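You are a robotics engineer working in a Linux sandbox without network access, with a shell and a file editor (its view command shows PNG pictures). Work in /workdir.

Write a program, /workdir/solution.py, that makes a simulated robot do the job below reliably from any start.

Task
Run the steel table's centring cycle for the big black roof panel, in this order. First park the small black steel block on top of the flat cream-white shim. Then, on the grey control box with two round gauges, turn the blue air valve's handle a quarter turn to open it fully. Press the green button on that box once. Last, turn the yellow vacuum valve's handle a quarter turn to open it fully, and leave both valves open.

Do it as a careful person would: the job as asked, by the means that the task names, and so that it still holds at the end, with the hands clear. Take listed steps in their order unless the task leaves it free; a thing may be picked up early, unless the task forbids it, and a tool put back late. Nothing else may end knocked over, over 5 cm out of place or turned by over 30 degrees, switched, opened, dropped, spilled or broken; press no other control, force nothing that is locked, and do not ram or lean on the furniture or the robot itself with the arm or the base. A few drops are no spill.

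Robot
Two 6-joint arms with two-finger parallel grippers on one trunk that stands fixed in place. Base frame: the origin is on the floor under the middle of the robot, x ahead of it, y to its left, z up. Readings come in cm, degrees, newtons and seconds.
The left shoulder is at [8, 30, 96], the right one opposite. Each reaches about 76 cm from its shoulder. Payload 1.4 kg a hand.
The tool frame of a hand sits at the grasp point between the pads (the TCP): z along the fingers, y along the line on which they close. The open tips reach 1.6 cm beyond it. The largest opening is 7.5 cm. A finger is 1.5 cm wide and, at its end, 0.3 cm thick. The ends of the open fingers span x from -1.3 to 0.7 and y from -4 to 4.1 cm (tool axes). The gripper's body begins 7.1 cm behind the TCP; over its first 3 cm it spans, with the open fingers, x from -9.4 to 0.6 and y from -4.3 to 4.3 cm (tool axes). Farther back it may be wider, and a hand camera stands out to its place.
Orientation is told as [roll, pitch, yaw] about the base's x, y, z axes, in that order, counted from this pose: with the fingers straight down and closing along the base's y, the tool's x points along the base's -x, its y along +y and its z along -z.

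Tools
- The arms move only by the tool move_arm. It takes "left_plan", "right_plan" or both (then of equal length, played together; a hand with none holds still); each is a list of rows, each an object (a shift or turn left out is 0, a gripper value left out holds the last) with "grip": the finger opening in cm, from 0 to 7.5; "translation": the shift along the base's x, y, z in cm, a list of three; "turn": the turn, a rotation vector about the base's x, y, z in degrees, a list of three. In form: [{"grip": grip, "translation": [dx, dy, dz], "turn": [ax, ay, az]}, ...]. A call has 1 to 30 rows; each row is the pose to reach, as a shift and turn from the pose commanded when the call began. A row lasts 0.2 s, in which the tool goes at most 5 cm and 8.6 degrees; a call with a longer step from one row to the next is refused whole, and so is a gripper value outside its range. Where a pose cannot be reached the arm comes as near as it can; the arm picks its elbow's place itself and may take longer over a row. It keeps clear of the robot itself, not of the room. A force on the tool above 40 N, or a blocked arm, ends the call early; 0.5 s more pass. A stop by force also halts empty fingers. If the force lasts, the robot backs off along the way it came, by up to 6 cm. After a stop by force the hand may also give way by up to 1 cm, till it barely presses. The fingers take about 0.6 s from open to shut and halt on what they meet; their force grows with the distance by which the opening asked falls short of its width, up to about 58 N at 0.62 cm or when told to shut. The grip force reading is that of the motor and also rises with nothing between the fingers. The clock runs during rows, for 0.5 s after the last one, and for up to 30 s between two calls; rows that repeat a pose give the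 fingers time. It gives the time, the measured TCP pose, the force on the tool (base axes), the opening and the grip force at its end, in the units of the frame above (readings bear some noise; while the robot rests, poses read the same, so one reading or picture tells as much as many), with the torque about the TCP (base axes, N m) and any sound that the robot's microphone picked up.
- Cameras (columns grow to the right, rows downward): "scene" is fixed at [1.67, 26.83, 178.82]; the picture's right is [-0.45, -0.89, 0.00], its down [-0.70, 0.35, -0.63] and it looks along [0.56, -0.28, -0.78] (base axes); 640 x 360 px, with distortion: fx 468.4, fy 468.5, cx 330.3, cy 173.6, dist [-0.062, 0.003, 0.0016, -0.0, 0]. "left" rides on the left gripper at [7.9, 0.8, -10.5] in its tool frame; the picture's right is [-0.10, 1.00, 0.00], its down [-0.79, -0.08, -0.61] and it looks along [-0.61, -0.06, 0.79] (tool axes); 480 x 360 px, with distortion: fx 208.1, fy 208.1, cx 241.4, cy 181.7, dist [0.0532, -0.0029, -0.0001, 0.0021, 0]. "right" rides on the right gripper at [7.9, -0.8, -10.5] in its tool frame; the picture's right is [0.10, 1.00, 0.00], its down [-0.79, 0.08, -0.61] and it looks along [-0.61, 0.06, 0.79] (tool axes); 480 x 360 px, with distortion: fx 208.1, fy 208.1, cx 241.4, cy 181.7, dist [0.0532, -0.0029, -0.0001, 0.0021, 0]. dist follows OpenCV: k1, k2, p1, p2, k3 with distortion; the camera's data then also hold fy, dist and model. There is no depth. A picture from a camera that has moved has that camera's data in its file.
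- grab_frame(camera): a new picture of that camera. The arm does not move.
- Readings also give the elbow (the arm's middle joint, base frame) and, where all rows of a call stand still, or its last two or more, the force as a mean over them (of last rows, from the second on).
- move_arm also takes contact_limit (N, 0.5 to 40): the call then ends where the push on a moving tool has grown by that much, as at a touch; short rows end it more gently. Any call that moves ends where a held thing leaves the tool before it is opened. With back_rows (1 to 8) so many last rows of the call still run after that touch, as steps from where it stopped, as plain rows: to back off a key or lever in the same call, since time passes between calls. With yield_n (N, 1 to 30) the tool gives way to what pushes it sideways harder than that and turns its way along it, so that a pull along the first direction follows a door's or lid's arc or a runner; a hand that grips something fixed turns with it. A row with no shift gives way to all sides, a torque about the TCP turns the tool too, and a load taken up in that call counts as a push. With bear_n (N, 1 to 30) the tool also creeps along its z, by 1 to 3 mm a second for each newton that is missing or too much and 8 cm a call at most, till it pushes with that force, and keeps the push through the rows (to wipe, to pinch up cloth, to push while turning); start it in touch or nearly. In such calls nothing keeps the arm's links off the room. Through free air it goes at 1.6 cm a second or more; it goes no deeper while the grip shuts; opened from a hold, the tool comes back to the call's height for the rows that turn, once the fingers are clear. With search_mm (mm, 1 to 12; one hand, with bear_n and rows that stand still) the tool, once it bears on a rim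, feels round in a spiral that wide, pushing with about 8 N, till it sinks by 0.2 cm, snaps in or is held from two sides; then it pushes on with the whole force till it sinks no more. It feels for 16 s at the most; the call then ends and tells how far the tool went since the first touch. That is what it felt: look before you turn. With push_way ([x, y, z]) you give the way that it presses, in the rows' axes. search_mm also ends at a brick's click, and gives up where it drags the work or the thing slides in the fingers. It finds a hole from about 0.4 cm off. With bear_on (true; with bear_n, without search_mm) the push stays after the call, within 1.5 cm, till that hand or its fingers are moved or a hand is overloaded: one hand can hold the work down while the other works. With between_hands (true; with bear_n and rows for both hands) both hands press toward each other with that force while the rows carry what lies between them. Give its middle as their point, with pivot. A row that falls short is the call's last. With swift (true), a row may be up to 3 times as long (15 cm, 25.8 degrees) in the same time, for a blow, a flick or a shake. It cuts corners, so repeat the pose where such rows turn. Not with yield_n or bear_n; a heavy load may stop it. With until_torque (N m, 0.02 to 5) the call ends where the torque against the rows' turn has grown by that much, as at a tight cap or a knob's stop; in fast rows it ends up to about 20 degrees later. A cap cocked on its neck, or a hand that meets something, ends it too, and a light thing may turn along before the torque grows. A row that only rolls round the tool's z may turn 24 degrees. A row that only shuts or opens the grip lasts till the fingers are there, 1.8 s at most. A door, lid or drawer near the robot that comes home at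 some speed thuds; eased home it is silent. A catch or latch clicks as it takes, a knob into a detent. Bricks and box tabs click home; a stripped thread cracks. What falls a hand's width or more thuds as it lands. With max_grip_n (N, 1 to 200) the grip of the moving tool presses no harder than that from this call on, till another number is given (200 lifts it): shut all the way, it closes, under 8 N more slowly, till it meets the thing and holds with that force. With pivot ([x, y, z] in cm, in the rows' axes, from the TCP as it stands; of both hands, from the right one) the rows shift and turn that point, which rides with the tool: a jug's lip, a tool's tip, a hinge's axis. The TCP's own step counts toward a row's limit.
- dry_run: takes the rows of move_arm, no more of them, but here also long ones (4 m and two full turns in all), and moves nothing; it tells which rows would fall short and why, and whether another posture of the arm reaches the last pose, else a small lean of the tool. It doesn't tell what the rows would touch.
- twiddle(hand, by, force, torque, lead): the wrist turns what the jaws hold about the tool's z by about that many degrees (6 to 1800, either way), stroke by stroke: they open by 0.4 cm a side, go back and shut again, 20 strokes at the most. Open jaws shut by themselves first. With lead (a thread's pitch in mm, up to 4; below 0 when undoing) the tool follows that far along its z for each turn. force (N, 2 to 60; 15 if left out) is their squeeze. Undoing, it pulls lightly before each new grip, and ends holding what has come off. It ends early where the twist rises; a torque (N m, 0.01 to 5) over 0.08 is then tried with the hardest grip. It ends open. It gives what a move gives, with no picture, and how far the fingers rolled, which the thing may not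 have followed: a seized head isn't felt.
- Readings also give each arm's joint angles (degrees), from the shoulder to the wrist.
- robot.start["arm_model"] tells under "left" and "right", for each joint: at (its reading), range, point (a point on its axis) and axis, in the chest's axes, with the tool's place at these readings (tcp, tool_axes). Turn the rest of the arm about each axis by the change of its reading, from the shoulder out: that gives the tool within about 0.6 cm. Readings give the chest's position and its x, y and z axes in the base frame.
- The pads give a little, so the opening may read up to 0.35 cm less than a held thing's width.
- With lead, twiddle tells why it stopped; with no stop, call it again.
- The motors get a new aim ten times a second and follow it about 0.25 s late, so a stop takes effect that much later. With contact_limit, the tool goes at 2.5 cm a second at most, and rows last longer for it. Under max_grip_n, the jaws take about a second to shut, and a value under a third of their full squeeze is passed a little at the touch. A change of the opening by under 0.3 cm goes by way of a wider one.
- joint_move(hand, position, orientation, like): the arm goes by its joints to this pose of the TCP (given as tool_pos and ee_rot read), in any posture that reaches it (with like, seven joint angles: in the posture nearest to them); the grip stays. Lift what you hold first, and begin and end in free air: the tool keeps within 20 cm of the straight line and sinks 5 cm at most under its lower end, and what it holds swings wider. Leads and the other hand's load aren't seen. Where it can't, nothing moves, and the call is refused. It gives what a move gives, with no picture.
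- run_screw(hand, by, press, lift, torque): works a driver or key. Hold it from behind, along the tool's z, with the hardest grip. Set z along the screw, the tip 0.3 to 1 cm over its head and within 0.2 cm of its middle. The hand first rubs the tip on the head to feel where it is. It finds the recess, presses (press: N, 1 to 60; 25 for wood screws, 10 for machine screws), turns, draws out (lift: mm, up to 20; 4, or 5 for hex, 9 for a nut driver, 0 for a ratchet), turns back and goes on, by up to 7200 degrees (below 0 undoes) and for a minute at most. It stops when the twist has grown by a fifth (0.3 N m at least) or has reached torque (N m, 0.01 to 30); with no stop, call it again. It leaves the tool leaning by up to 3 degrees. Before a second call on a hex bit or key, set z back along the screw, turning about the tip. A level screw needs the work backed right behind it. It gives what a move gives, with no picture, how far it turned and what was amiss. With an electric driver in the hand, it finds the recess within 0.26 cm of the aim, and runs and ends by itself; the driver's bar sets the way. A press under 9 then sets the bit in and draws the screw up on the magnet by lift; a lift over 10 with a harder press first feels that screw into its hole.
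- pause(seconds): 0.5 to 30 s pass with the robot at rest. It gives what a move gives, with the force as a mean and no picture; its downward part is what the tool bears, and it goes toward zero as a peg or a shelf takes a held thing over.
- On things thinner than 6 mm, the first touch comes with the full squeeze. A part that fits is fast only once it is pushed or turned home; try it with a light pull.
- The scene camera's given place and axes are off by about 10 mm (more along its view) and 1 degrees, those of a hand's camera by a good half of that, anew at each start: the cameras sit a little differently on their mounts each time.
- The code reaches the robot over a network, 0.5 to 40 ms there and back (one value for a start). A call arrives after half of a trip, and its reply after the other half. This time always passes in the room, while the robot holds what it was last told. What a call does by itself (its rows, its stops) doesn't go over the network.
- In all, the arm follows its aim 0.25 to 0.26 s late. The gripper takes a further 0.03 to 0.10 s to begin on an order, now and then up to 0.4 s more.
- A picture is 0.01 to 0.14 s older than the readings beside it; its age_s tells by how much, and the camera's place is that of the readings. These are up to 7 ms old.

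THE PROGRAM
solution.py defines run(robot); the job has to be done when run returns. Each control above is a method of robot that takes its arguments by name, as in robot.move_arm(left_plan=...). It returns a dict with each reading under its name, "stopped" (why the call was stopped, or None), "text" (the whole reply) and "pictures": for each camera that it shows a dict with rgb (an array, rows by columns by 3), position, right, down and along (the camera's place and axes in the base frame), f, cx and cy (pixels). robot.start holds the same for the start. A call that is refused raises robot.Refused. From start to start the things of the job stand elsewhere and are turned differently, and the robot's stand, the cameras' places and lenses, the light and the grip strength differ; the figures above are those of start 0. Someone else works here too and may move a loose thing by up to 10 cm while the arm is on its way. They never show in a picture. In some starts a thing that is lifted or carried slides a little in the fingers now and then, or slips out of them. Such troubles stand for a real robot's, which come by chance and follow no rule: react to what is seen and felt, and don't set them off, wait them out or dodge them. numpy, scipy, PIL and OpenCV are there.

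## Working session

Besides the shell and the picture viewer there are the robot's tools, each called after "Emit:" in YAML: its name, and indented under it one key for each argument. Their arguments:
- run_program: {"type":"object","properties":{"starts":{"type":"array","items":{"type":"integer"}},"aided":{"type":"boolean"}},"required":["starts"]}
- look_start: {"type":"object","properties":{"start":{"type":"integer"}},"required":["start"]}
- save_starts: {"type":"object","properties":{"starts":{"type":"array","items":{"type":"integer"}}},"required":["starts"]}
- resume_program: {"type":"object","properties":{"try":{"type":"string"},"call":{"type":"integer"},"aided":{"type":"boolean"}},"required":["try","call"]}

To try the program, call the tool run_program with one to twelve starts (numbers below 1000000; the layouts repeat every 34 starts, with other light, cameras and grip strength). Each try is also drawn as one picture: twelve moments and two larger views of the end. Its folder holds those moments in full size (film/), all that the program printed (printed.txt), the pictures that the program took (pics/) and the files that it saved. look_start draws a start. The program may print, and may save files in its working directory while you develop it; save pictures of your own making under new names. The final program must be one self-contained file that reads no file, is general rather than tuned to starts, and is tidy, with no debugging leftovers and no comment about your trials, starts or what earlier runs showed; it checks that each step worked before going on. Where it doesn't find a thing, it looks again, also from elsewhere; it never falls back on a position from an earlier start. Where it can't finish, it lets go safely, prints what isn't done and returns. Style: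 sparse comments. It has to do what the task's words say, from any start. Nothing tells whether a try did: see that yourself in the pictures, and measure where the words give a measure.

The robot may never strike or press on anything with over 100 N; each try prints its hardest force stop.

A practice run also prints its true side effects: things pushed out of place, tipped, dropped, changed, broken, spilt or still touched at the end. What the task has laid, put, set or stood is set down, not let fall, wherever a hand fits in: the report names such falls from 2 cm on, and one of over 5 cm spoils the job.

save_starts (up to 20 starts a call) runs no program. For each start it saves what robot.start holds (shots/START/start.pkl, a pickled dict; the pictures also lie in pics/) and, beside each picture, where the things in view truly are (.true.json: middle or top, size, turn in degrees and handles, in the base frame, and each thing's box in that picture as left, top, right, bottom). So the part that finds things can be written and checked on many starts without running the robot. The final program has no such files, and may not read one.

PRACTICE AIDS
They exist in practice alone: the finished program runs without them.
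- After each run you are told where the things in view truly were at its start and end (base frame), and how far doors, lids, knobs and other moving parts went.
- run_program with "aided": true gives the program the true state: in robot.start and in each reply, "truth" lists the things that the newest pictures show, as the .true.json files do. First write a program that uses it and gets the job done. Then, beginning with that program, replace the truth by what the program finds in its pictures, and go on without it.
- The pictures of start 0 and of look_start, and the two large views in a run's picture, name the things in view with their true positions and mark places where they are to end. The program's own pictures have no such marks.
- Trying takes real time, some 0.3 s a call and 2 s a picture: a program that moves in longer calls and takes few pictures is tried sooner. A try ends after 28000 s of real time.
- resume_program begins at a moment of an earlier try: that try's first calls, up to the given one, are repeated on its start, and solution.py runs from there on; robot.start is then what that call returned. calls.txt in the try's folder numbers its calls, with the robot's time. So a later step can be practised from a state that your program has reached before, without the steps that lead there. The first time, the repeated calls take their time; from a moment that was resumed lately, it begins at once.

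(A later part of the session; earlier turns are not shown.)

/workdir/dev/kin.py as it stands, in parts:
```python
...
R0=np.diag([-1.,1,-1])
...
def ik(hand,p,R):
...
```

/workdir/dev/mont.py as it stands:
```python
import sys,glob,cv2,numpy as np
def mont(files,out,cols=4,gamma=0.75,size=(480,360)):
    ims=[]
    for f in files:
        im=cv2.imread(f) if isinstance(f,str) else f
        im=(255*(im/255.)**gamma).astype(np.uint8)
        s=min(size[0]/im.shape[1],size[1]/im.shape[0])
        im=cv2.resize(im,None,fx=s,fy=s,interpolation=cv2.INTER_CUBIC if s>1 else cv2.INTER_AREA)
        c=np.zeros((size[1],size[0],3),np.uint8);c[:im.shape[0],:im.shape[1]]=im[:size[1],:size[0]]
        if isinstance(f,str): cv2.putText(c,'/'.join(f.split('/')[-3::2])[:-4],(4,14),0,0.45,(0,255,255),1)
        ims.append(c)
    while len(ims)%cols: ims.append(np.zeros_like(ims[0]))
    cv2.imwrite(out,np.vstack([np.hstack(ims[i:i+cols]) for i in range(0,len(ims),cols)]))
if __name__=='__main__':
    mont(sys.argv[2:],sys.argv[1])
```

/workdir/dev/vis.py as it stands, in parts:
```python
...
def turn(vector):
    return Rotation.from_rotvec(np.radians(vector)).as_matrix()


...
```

```bash
cd /workdir; cut -c1-210 runs/007_start0/printed.txt | head -115
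```

```text
 pos [ 29.89  29.84 103.46] lag [0.11 0.16 0.54] [-0.09 -0.7   0.36] F [-1.4, -0.3, -4.0]   ['clock: 1.9']
 pos [ 32.1  -29.98 103.89] lag [-0.1  -0.02  0.11] [ 0.27  0.1  -0.07] F [3.1, 0.4, 2.8]   ['clock: 3.6']
 pos [ 47.48  23.33 106.15] lag [ 0.52 -0.33 -0.15] [-0.05 -0.3  -0.6 ] F [-5.6, 1.4, -3.9]   ['clock: 5.6']
   truth {'air v': 0.0, 'green': -0.0, 'vacuu': 0.0, 'red r': -0.0, 'white': -0.0, 'gauge': 0.0}
   box [60.64 22.95  0.78 -0.    1.26  4.2  -1.43 -0.15  0.28]
 pos [ 55.57  25.3  103.65] lag [ 0.29  0.08 -0.03] [ 0.11  0.18 -0.44] F [-8.2, -0.2, -4.7]   ['clock: 7.2']
 settle pos [ 55.97  25.33 103.63] lag [ 0.19  0.13 -0.05] [-0.01  0.41 -0.26] F [-7.0, 0.0, -2.7]   ['clock: 8.0']
   truth {'air v': 0.0, 'green': -0.0, 'vacuu': 0.0, 'red r': -0.0, 'gauge': 0.0, 'white': -0.0}
   box [60.67 23.25  1.    0.    0.91  4.13 -1.84  0.17  1.09]
 pos [56.09 25.6  99.73] lag [0.   0.22 0.36] [-0.04 -0.7  -0.24] F [4.0, 0.0, 1.8]   ['clock: 9.5']
 settle pos [56.03 25.67 99.77] lag [-0.13  0.23  0.72] [-0.06 -0.8  -0.24] F [3.0, -1.5, -1.5]   ['clock: 10.2']
 settle pos [55.82 25.78 99.98] lag [-0.04  0.14  0.87] [-0.1  -1.   -0.24] F [-1.7, 0.2, -3.3]   ['clock: 11.0']
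angle -35.5 radius 3.82 z 97.65
push pos [ 55.75  25.47 100.48] lag [-0.25 -0.3   0.52] [-0.07 -0.39  0.  ] F [4.6, 0.6, 1.6]   ['clock: 11.9']
   truth {'air v': 0.0, 'green': -0.0, 'vacuu': 0.0, 'red r': -0.0, 'white': -0.0}
angle -30.9 radius 3.71 z 98.15
push pos [ 55.2   24.61 100.11] lag [-0.02 -0.15  0.54] [ 0.01 -0.81  0.23] F [6.4, 0.6, 2.0]   ['clock: 13.0']
angle -15.7 radius 3.88 z 97.78
push pos [ 55.19  24.38 100.07] lag [ 0.03 -0.73  0.61] [-0.61 -0.81 -0.48] F [-0.1, 1.0, -1.4]   ['clock: 13.9']
angle -12.3 radius 3.83 z 97.74
push pos [ 55.13  24.22 100.22] lag [ 0.13 -1.36  0.52] [-1.54 -0.75 -1.34] F [-5.1, 3.9, -4.3]   ['clock: 14.9']
   truth {'air v': 0.2, 'green': -0.0, 'vacuu': 0.0, 'red r': -0.0, 'white': -0.0, 'gauge': 0.0}
angle -9.8 radius 3.86 z 97.89
push pos [ 55.12  24.16 100.22] lag [ 0.25 -2.1   0.43] [-2.35 -0.91 -2.18] F [-4.3, 5.1, -3.9]   ['clock: 16.0']
angle -8.9 radius 3.86 z 97.89
push pos [ 55.1   23.81 100.2 ] lag [ 0.39 -2.55  0.36] [-3.15 -0.98 -2.9 ] F [-5.4, 5.0, -2.6]   ['clock: 16.9']
angle -3.7 radius 3.84 z 97.87
push pos [ 55.08  23.04 100.2 ] lag [ 0.58 -2.56  0.29] [-3.15 -1.38 -2.73] F [-5.1, 4.6, -1.6]   ['clock: 17.9']
   truth {'air v': 14.7, 'green': -0.0, 'vacuu': 0.0, 'red r': -0.0, 'white': -0.0, 'gauge': 0.0}
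angle 7.7 radius 3.89 z 97.87
push pos [ 55.24  22.16 100.23] lag [ 0.79 -2.41  0.2 ] [-3.12 -1.59 -2.56] F [-6.1, 6.3, -2.2]   ['clock: 18.9']
angle 20.8 radius 3.95 z 97.9
push pos [ 55.65  21.34 100.21] lag [ 0.96 -2.19  0.12] [-2.85 -1.84 -2.21] F [-8.6, 5.1, -1.5]   ['clock: 19.9']
angle 34.1 radius 3.96 z 97.88
push pos [ 56.25  20.55 100.21] lag [ 1.08 -1.84  0.04] [-2.58 -2.08 -1.85] F [-8.2, 5.7, -2.2]   ['clock: 20.8']
   truth {'air v': 54.1, 'green': -0.0, 'vacuu': 0.0, 'red r': -0.0, 'white': -0.0, 'gauge': 0.0}
angle 48.3 radius 4.03 z 97.88
push pos [ 56.92  20.02 100.23] lag [ 1.26 -1.52 -0.06] [-2.2  -2.56 -1.37] F [-10.7, 5.5, -2.3]   ['clock: 21.9']
   truth {'air v': 66.7, 'green': -0.0, 'vacuu': 0.0, 'red r': -0.0, 'white': -0.0, 'gauge': 0.0}
angle 60.4 radius 4.07 z 97.9
push pos [ 57.64  19.68 100.23] lag [ 1.43 -1.16 -0.16] [-1.74 -2.64 -1.  ] F [-10.1, 4.2, -2.1]   ['clock: 22.9']
   truth {'air v': 78.2, 'vacuu': 0.0, 'red r': -0.0, 'white': -0.0, 'gauge': 0.0}
angle 71.6 radius 4.09 z 97.9
push pos [ 58.3   19.51 100.22] lag [ 1.65 -0.79 -0.24] [-1.54 -2.88 -0.81] F [-10.3, 1.9, -0.8]   ['clock: 24.0']
   truth {'air v': 89.4, 'vacuu': 0.0, 'red r': -0.0, 'gauge': 0.0, 'white': -0.0}
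back pos [57.07 19.73 99.3 ] lag [ 0.03 -0.22  0.92] [-0.52 -1.63 -0.39] F [10.4, -2.6, 2.9]   ['clock: 24.8']
up pos [ 56.89  20.43 105.88] lag [-0.08  0.1  -0.55] [ 0.19  0.68 -0.24] F [-11.7, 1.3, -6.3]   ['clock: 26.0']
 pos [ 48.11  21.14 105.81] lag [-0.11 -0.14  0.19] [ 0.03 -0.72  0.33] F [4.4, 0.2, 0.7]   ['clock: 27.1']
   truth {'air v': 89.5, 'green': -0.0, 'vacuu': 0.0, 'red r': -0.0, 'white': -0.0, 'gauge': 247.0}
   box [60.62 22.87  0.95  0.    1.2   4.17 -1.8  92.14  1.02]
 pos [ 49.16  24.24 103.08] lag [ 0.17  0.16 -0.16] [0.13 0.39 0.44] F [-7.1, 0.0, -3.9]   ['clock: 28.8']
   truth {'air v': 89.5, 'green': -0.0, 'vacuu': 0.0, 'red r': -0.0, 'white': -0.0}
   box [60.77 23.21  0.52  0.    0.5   4.13 -2.04 92.14  0.92]
 pos [ 49.62  24.89 100.34] lag [ 0.03  0.   -0.02] [-0.01 -0.1  -0.2 ] F [4.5, -1.3, 3.8]   ['clock: 30.0']
 settle pos [ 49.57  24.76 100.27] lag [-0.06 -0.02  0.2 ] [-0.02 -0.2   0.  ] F [3.1, -0.5, 0.4]   ['clock: 30.7']
 settle pos [ 49.54  24.75 100.27] lag [-0.12 -0.03  0.41] [-0.03 -0.3  -0.  ] F [2.2, -0.5, -0.2]   ['clock: 31.5']
 settle pos [ 49.35  24.73 100.24] lag [ 0.01 -0.03  0.65] [-0.06 -0.7  -0.  ] F [-0.2, 0.6, -2.9]   ['clock: 32.2']
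 settle pos [ 49.48  24.74 100.84] lag [ 0.01 -0.03  0.3 ] [-0.02 -0.2   0.  ] F [-1.7, 0.7, -1.3]   ['clock: 33.0']
 settle pos [ 49.55  24.73 100.76] lag [-0.06 -0.02  0.02] [0. 0. 0.] F [4.2, -0.9, 2.7]   ['clock: 33.7']
 settle pos [ 49.34  24.74 100.03] lag [ 0.08 -0.03  0.48] [-0.07 -0.8   0.  ] F [4.8, 0.1, 1.3]   ['clock: 34.5']
   truth {'green': -0.0, 'vacuu': 0.0, 'red r': -0.0, 'white': -0.0}
   box [60.75 23.05  0.56  0.    0.35  4.3  -1.78 92.14  1.14]
 settle pos [ 49.37  24.72 100.09] lag [ 0.16 -0.17  0.61] [-0.06 -0.7  -0.  ] F [-3.1, 0.0, -2.7]   ['clock: 35.5']
 settle pos [ 49.54  24.57 100.62] lag [ 0.08 -0.16  0.21] [0. 0. 0.] F [-3.8, 1.7, -3.1]   ['clock: 36.3']
 settle pos [ 49.51  24.53 100.14] lag [ 0.03 -0.12  0.3 ] [-0.03 -0.3  -0.  ] F [-1.6, 1.2, -1.1]   ['clock: 37.0']
press pos [49.49 24.55 99.61] lag [ 0.02 -0.11  0.43] [-0.04 -0.5   0.  ] F [6.6, -1.1, 2.7]   ['clock: 37.8']
tip z 97.59
   truth {'green': 0.07, 'vacuu': 0.0, 'red r': -0.0, 'white': -0.0}
press pos [49.5  24.57 99.44] lag [-0.01 -0.12  0.2 ] [-0.03 -0.4   0.  ] F [6.9, -0.3, 4.9]   ['clock: 38.6']
tip z 97.42
   truth {'green': 0.22, 'vacuu': 0.0, 'red r': -0.0, 'white': -0.0}
press pos [49.48 24.62 99.4 ] lag [-0.01 -0.17 -0.16] [0.01 0.1  0.  ] F [5.0, -0.5, 4.0]  {'heard': 'click'} ['clock: 39.5', 'heard: click']
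tip z 97.38
   truth {'green': 0.24, 'vacuu': 0.0, 'red r': -0.0, 'white': -0.0}
press pos [49.46 24.56 99.29] lag [-0.   -0.13 -0.45] [0.04 0.5  0.  ] F [5.2, 0.1, 3.6]   ['clock: 40.3']
tip z 97.27
   truth {'green': 0.35, 'vacuu': 0.0, 'red r': -0.0, 'white': -0.0}
press pos [49.48 24.57 99.22] lag [-0.02 -0.13 -0.78] [0.04 0.5  0.  ] F [4.9, -1.1, 5.9]   ['clock: 41.2']
tip z 97.2
   truth {'green': 0.4, 'vacuu': 0.0, 'red r': -0.0, 'white': -0.0}
press pos [49.47 24.56 99.19] lag [-0.03 -0.12 -1.15] [0.09 1.   0.  ] F [2.7, -0.4, 8.1]   ['clock: 42.1']
tip z 97.17
   truth {'green': 0.4, 'vacuu': 0.0, 'red r': -0.0, 'white': -0.0}
press pos [49.45 24.54 99.17] lag [-0.01 -0.09 -1.53] [0.13 1.49 0.  ] F [1.9, 1.2, 8.3]   ['clock: 43.0']
tip z 97.15
   truth {'green': 0.4, 'vacuu': 0.0, 'red r': -0.0, 'white': -0.0}
press pos [49.42 24.59 99.12] lag [ 0.02 -0.12 -1.88] [ 0.17  1.99 -0.1 ] F [-1.9, 0.9, 7.8]   ['clock: 43.8']
tip z 97.1
   truth {'green': 0.4, 'vacuu': 0.0, 'red r': -0.0, 'white': -0.0}
press pos [49.42 24.57 99.11] lag [ 0.04 -0.11 -2.27] [0.19 2.19 0.  ] F [0.5, 0.3, 10.6]   ['clock: 44.7']
tip z 97.09
   truth {'green': 0.4, 'vacuu': 0.0, 'red r': -0.0, 'white': -0.0}
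press pos [49.42 24.56 99.09] lag [ 0.06 -0.09 -2.65] [0.19 2.19 0.  ] F [1.8, -0.6, 11.0]   ['clock: 45.6']
tip z 97.07
   truth {'green': 0.4, 'vacuu': 0.0, 'red r': -0.0, 'white': -0.0}
up pos [ 49.47  24.75 103.45] lag [-0.01 -0.17 -0.43] [ 0.06  0.7  -0.2 ] F [-6.0, 0.2, -5.1]   ['clock: 46.8']
   truth {'air v': 89.5, 'green': -0.0, 'vacuu': 0.0, 'red r': -0.0, 'white': -0.0}
.1
right_joint angles: [0.3, -14.6, 0.0, 104.7, 64.9, 90.3, 0.1]
right_elbow: [1.25, -30.14, 121.52]
chest position: [0.01, -0.01, 96.0]
chest axes: [[1.0, 0.0, 0.0], [0.0, 1.0, 0.0], [0.0, 0.0, 1.0]]
.1
right_joint angles: [0.3, -14.6, 0.0, 104.8, 64.9, 90.3, 0.1]
right_elbow: [1.25, -30.14, 121.52]
chest position: [0.01, -0.01, 96.0]
chest axes: [[1.0, 0.0, 0.0], [0.0, 1.0, 0.0], [0.0, 0.0, 1.0]]
.1
right_joint angles: [0.3, -14.6, 0.0, 104.8, 64.9, 90.3, 0.1]
right_elbow: [1.25, -30.14, 121.52]
chest position: [0.01, -0.01, 96.0]
chest axes: [[1.0, 0.0, 0.0], [0.0, 1.0, 0.0], [0.0, 0.0, 1.0]]
 pos [ 48.    21.22 105.91] lag [ 0.   -0.22  0.09] [ 0.13 -0.63 -0.22] F [7.1, -1.2, 4.4]   ['clock: 52.7']
   truth {'air v': 89.5, 'green': -0.0, 'vacuu': 0.0, 'red r': -0.0, 'white': -0.0, 'gauge': 247.5}
   box [60.62 22.86  0.86  0.    1.05  4.14 -1.73 92.37  0.84]
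```

View /workdir/runs/007_start0/film.png

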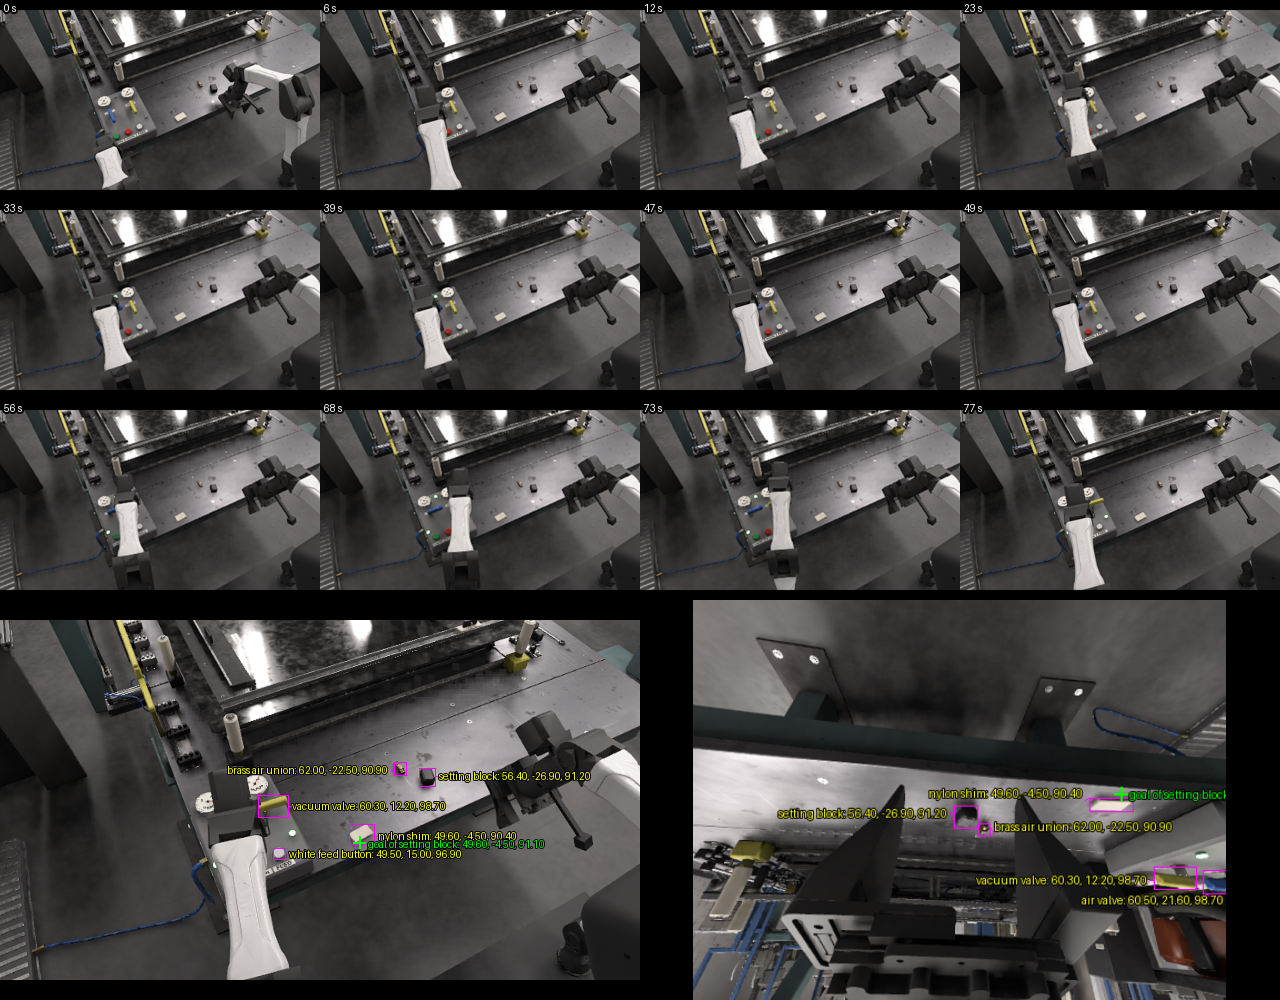

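```bash
cd /workdir; cat > dev/e5.py <<'E'
import sys,pickle;sys.path.insert(0,'dev')
from vis import *
from kin import ik,R0
from mont import mont
np.set_printoptions(precision=1,suppress=True,linewidth=200)
log=pickle.load(open('runs/007_start0/log.pkl','rb'))
s=log[0][2];aim=np.array([31,30,89.]);R=R0.copy()
aim=np.array(s['left_tool_pos']);
last=np.array(s['left_joint angles'])
for n,kw,r in log[1:]:
    if n=='move_arm' and 'left_plan' in kw:
        row=kw['left_plan'][-1];aim=aim+row['translation'];R=turn(row['turn'])@R
        q=np.array(r['left_joint angles']);qa=ik('left',aim,R)[0]
        i=[0,1,3,4,5,6]
        print(r['clock'],'lag',(qa-q)[i],'moved',(q-last)[i]);last=q
pics=[r['pictures']['left']['rgb'][::-1,::-1,::-1][140:] for n,kw,r in log if n=='grab_frame' and kw['camera']=='left']
print(len(pics))
mont([pics[k] for k in (0,9,10,12,13,22,23,-1)],'v/a.png',2,.8,(960,440))
E
python3 dev/e5.py
```

```text
1.9 lag [-0.2  0.3 -1.5  0.9  0.4  0.8] moved [  0.1 -26.3  -9.9  12.5   0.5   0.3]
5.6 lag [ 0.4  1.5 -1.5  0.3  0.2  0.4] moved [  8.7  27.8 -27.  -14.4  -0.2  -0.2]
7.2 lag [-0.1  1.5 -2.4  1.6  0.1  0. ] moved [ -4.4  15.2 -13.   -4.5  -3.   -3.4]
8.0 lag [-0.1  1.4 -2.4  1.9  0.2  0.3] moved [-0.1  0.9 -1.1  0.  -0.2 -0.4]
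9.5 lag [-0.2 -0.2 -0.5  0.4  0.2  0.3] moved [-0.4  0.1  8.3 -7.2 -0.3 -0.3]
10.2 lag [-0.2 -0.5 -0.8  0.9  0.1  0.2] moved [-0.1 -0.1  0.   0.2  0.   0. ]
11.0 lag [-0.1 -0.5 -1.2  1.   0.1  0.3] moved [-0.1 -0.3 -0.1  0.6  0.  -0.1]
11.9 lag [ 0.5 -0.4 -0.7  1.1  0.8  1. ] moved [ 0.4 -0.6  0.   0.   0.   0.1]
13.0 lag [ 0.4 -0.3 -0.7  0.6  0.9  1. ] moved [ 1.1 -0.8  1.7 -0.6  0.5  0.7]
13.9 lag [ 0.8  0.  -1.2  0.7  0.2  1.1] moved [0.7 0.  0.  0.  1.4 0.8]
14.9 lag [ 1.1  0.4 -1.5  0.7 -0.8  1.3] moved [ 0.7  0.  -0.3  0.3  1.7  0.6]
16.0 lag [ 1.7  0.6 -1.6  0.2 -1.7  1.6] moved [ 0.5  0.3 -0.5  0.5  1.5  0.5]
16.9 lag [ 1.8  1.  -1.8 -0.1 -2.5  1.6] moved [ 0.9  0.2 -0.4  0.4  1.5  0.8]
17.9 lag [ 1.8  1.1 -1.7 -0.8 -2.4  1.7] moved [ 1.   0.7 -1.1  0.9  0.5  0.6]
18.9 lag [ 1.6  1.4 -1.9 -1.1 -2.4  1.6] moved [ 1.   1.  -1.5  0.8  0.5  0.8]
19.9 lag [ 1.4  1.7 -2.  -1.6 -2.   1.5] moved [ 0.8  1.5 -2.4  1.1  0.   0.6]
20.8 lag [ 1.1  1.7 -1.7 -2.  -1.8  1.2] moved [ 0.7  2.1 -3.3  1.4  0.   0.5]
21.9 lag [ 0.8  1.5 -1.2 -2.7 -1.3  1.2] moved [ 0.3  2.6 -4.1  1.9 -0.5  0. ]
22.9 lag [ 0.6  1.9 -1.6 -2.6 -0.7  1. ] moved [-0.1  2.1 -3.4  1.2 -0.7  0. ]
24.0 lag [ 0.2  2.1 -1.7 -3.  -0.6  0.8] moved [ 0.   2.3 -3.8  1.7 -0.4 -0.1]
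24.8 lag [ 0.2 -0.9 -0.2 -0.2  0.1  0.6] moved [-0.3 -5.5 11.5 -7.3 -0.9  0. ]
26.0 lag [-0.1  0.8 -0.6  1.   0.2  0.4] moved [ -0.9   0.2 -14.5  11.8  -0.8  -0.7]
27.1 lag [ 0.4 -0.2 -0.1  0.3  1.   1.1] moved [  1.4 -21.3  28.8  -6.2   0.4   0.7]
28.8 lag [-0.1  1.4 -1.9  1.5  0.6  0.9] moved [ -4.5  14.5 -17.8  17.3  -0.2   0.6]
30.0 lag [ 0.1  0.4 -0.7  0.7  0.4  0.5] moved [-0.9  0.1  6.1 -5.7 -0.1 -0.3]
30.7 lag [ 0.1  0.2 -0.8  0.8  0.4  0.7] moved [0.2 0.  0.1 0.1 0.1 0. ]
31.5 lag [ 0.2  0.1 -1.1  1.3  0.4  0.8] moved [0. 0. 0. 0. 0. 0.]
32.2 lag [ 0.1  0.1 -1.6  1.3  0.4  0.7] moved [ 0.1 -0.1  0.   0.5  0.   0.1]
33.0 lag [ 0.1  0.6 -1.5  1.3  0.4  0.7] moved [ 0.   0.  -1.3  0.7  0.   0. ]
33.7 lag [ 0.2  0.4 -0.7  0.8  0.4  0.7] moved [-0.1  0.   0.3 -0.4  0.   0. ]
34.5 lag [ 0.2  0.1 -1.1  0.8  0.4  0.7] moved [ 0.   0.   1.5 -0.7  0.   0. ]
35.5 lag [ 0.3  0.5 -2.1  1.3  0.5  0.9] moved [ 0.1  0.  -0.1  0.1  0.   0. ]
36.3 lag [ 0.3  0.9 -1.8  1.5  0.6  0.9] moved [ 0.2  0.  -1.1  0.3  0.   0.1]
37.0 lag [ 0.3  0.5 -1.3  1.1  0.6  0.8] moved [ 0.   0.   1.  -0.7  0.   0.1]
37.8 lag [ 0.2  0.2 -1.2  1.   0.6  0.8] moved [ 0.   0.   1.2 -1.   0.   0. ]
38.6 lag [ 0.2  0.2 -0.7  0.6  0.5  0.8] moved [ 0.  -0.2  0.7 -0.6  0.   0. ]
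39.5 lag [ 0.3  0.6 -0.6  0.5  0.5  0.9] moved [-0.1 -0.5  1.  -0.9  0.  -0.1]
40.3 lag [ 0.3  0.9 -0.6  0.6  0.5  0.8] moved [ 0.1 -0.5  1.1 -1.   0.1  0.1]
41.2 lag [ 0.3  0.9  0.3 -0.1  0.5  0.8] moved [ 0.  -0.1  0.2 -0.3  0.   0. ]
42.1 lag [ 0.2  1.3  0.3 -0.1  0.5  0.8] moved [ 0.  -0.5  1.  -0.9  0.   0. ]
43.0 lag [ 0.1  1.9  0.3 -0.2  0.4  0.8] moved [ 0.1 -0.6  1.  -0.9  0.1  0. ]
43.8 lag [ 0.2  2.3  0.4 -0.3  0.3  0.8] moved [-0.1 -0.5  0.9 -0.8  0.   0. ]
44.7 lag [ 0.2  2.6  1.  -0.8  0.3  0.8] moved [ 0.  -0.2  0.3 -0.4  0.   0. ]
45.6 lag [ 0.2  2.7  1.6 -1.5  0.3  0.8] moved [ 0.  -0.1  0.2 -0.2  0.   0. ]
46.8 lag [ 0.3  1.1 -0.8  1.   0.4  0.8] moved [ -0.2   3.9 -16.   13.7  -0.1  -0.1]
52.7 lag [ 0.5  0.2 -0.4  0.2  0.8  0.7] moved [  5.  -13.6  16.7 -14.8   0.2   0. ]
54.4 lag [ 0.5  1.8 -3.2  2.4  1.   1.2] moved [  4.4  17.9 -18.1  -2.7   2.6   2.8]
55.9 lag [ 0.6  0.  -0.7  0.8  0.9  1.1] moved [ 0.2  0.1  8.4 -7.5  0.3  0.3]
56.7 lag [ 0.4 -0.3 -1.2  1.4  0.8  1. ] moved [0.3 0.  0.  0.2 0.2 0.2]
57.4 lag [ 0.4 -0.4 -1.8  1.5  0.7  1. ] moved [-0.1 -0.1 -0.1  0.8  0.   0. ]
58.2 lag [ 0.3  0.1 -1.9  1.7  0.8  1. ] moved [ 0.   0.  -1.7  1.1 -0.1 -0.1]
58.9 lag [ 0.2 -0.1 -0.8  0.9  0.7  0.9] moved [ 0.1  0.   0.1 -0.3  0.1  0.1]
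59.7 lag [ 0.3 -0.3 -0.7  0.6  0.7  0.9] moved [-0.2 -0.1  1.4 -0.9 -0.1 -0.1]
60.6 lag [ 0.2 -0.3 -1.2  1.1  0.8  0.9] moved [ 1.1 -0.1  0.1  0.1  0.6  0.8]
61.7 lag [ 0.4 -0.2 -1.8  1.6  0.2  0.9] moved [0.8 0.  0.  0.1 1.2 0.8]
62.6 lag [ 0.7  0.2 -1.8  1.1 -0.5  1. ] moved [ 0.7  0.  -1.   1.2  1.3  0.6]
63.6 lag [ 0.9  0.8 -1.7  0.4 -1.1  1.3] moved [ 0.7  0.2 -0.9  0.8  1.2  0.5]
64.6 lag [ 1.3  1.5 -2.1 -0.3 -2.   1.4] moved [ 0.5  0.4 -0.4  0.4  1.4  0.5]
65.6 lag [ 1.3  2.  -1.8 -1.2 -2.4  1.6] moved [ 0.8  0.7 -1.2  0.7  0.9  0.5]
66.5 lag [ 1.   2.2 -1.2 -1.9 -2.1  1.5] moved [ 1.   1.4 -2.1  0.8  0.2  0.7]
67.6 lag [ 0.7  2.4 -1.  -1.7 -1.5  1.4] moved [ 0.8  1.8 -2.6  0.2 -0.3  0.4]
68.5 lag [ 0.4  2.9 -1.6 -0.8 -1.2  1.2] moved [ 0.4  1.9 -2.6 -0.1 -0.2  0.3]
69.5 lag [ 0.2  1.3 -2.   0.5 -0.2  1. ] moved [ 0.   4.2 -3.2 -0.3 -1.2  0. ]
70.9 lag [-0.2  2.  -4.   0.8  0.   0.4] moved [-0.4  3.1 -7.9  5.7 -0.7  0. ]
72.1 lag [-0.5  2.  -4.4 -0.9  0.6  0.2] moved [-0.4  4.1 -8.3  6.2 -1.  -0.3]
73.2 lag [ -0.8   6.5 -10.7   2.8   1.    0.1] moved [ -0.3   3.9 -10.9   5.1  -0.8  -0.4]
74.0 lag [ 0.3  0.2 -2.8  1.2  0.7  0.8] moved [  0.8  -9.   19.5 -10.3   1.5   0.8]
75.0 lag [-0.2  2.7 -4.9  3.2  0.1  0.4] moved [ -0.4  -0.8 -10.3   8.6   0.   -0.3]
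76.5 lag [ 0.  -0.5 -0.6  0.8  0.1  0.4] moved [-10.3 -30.9  45.3 -13.8  -6.3  -7.9]
33
```

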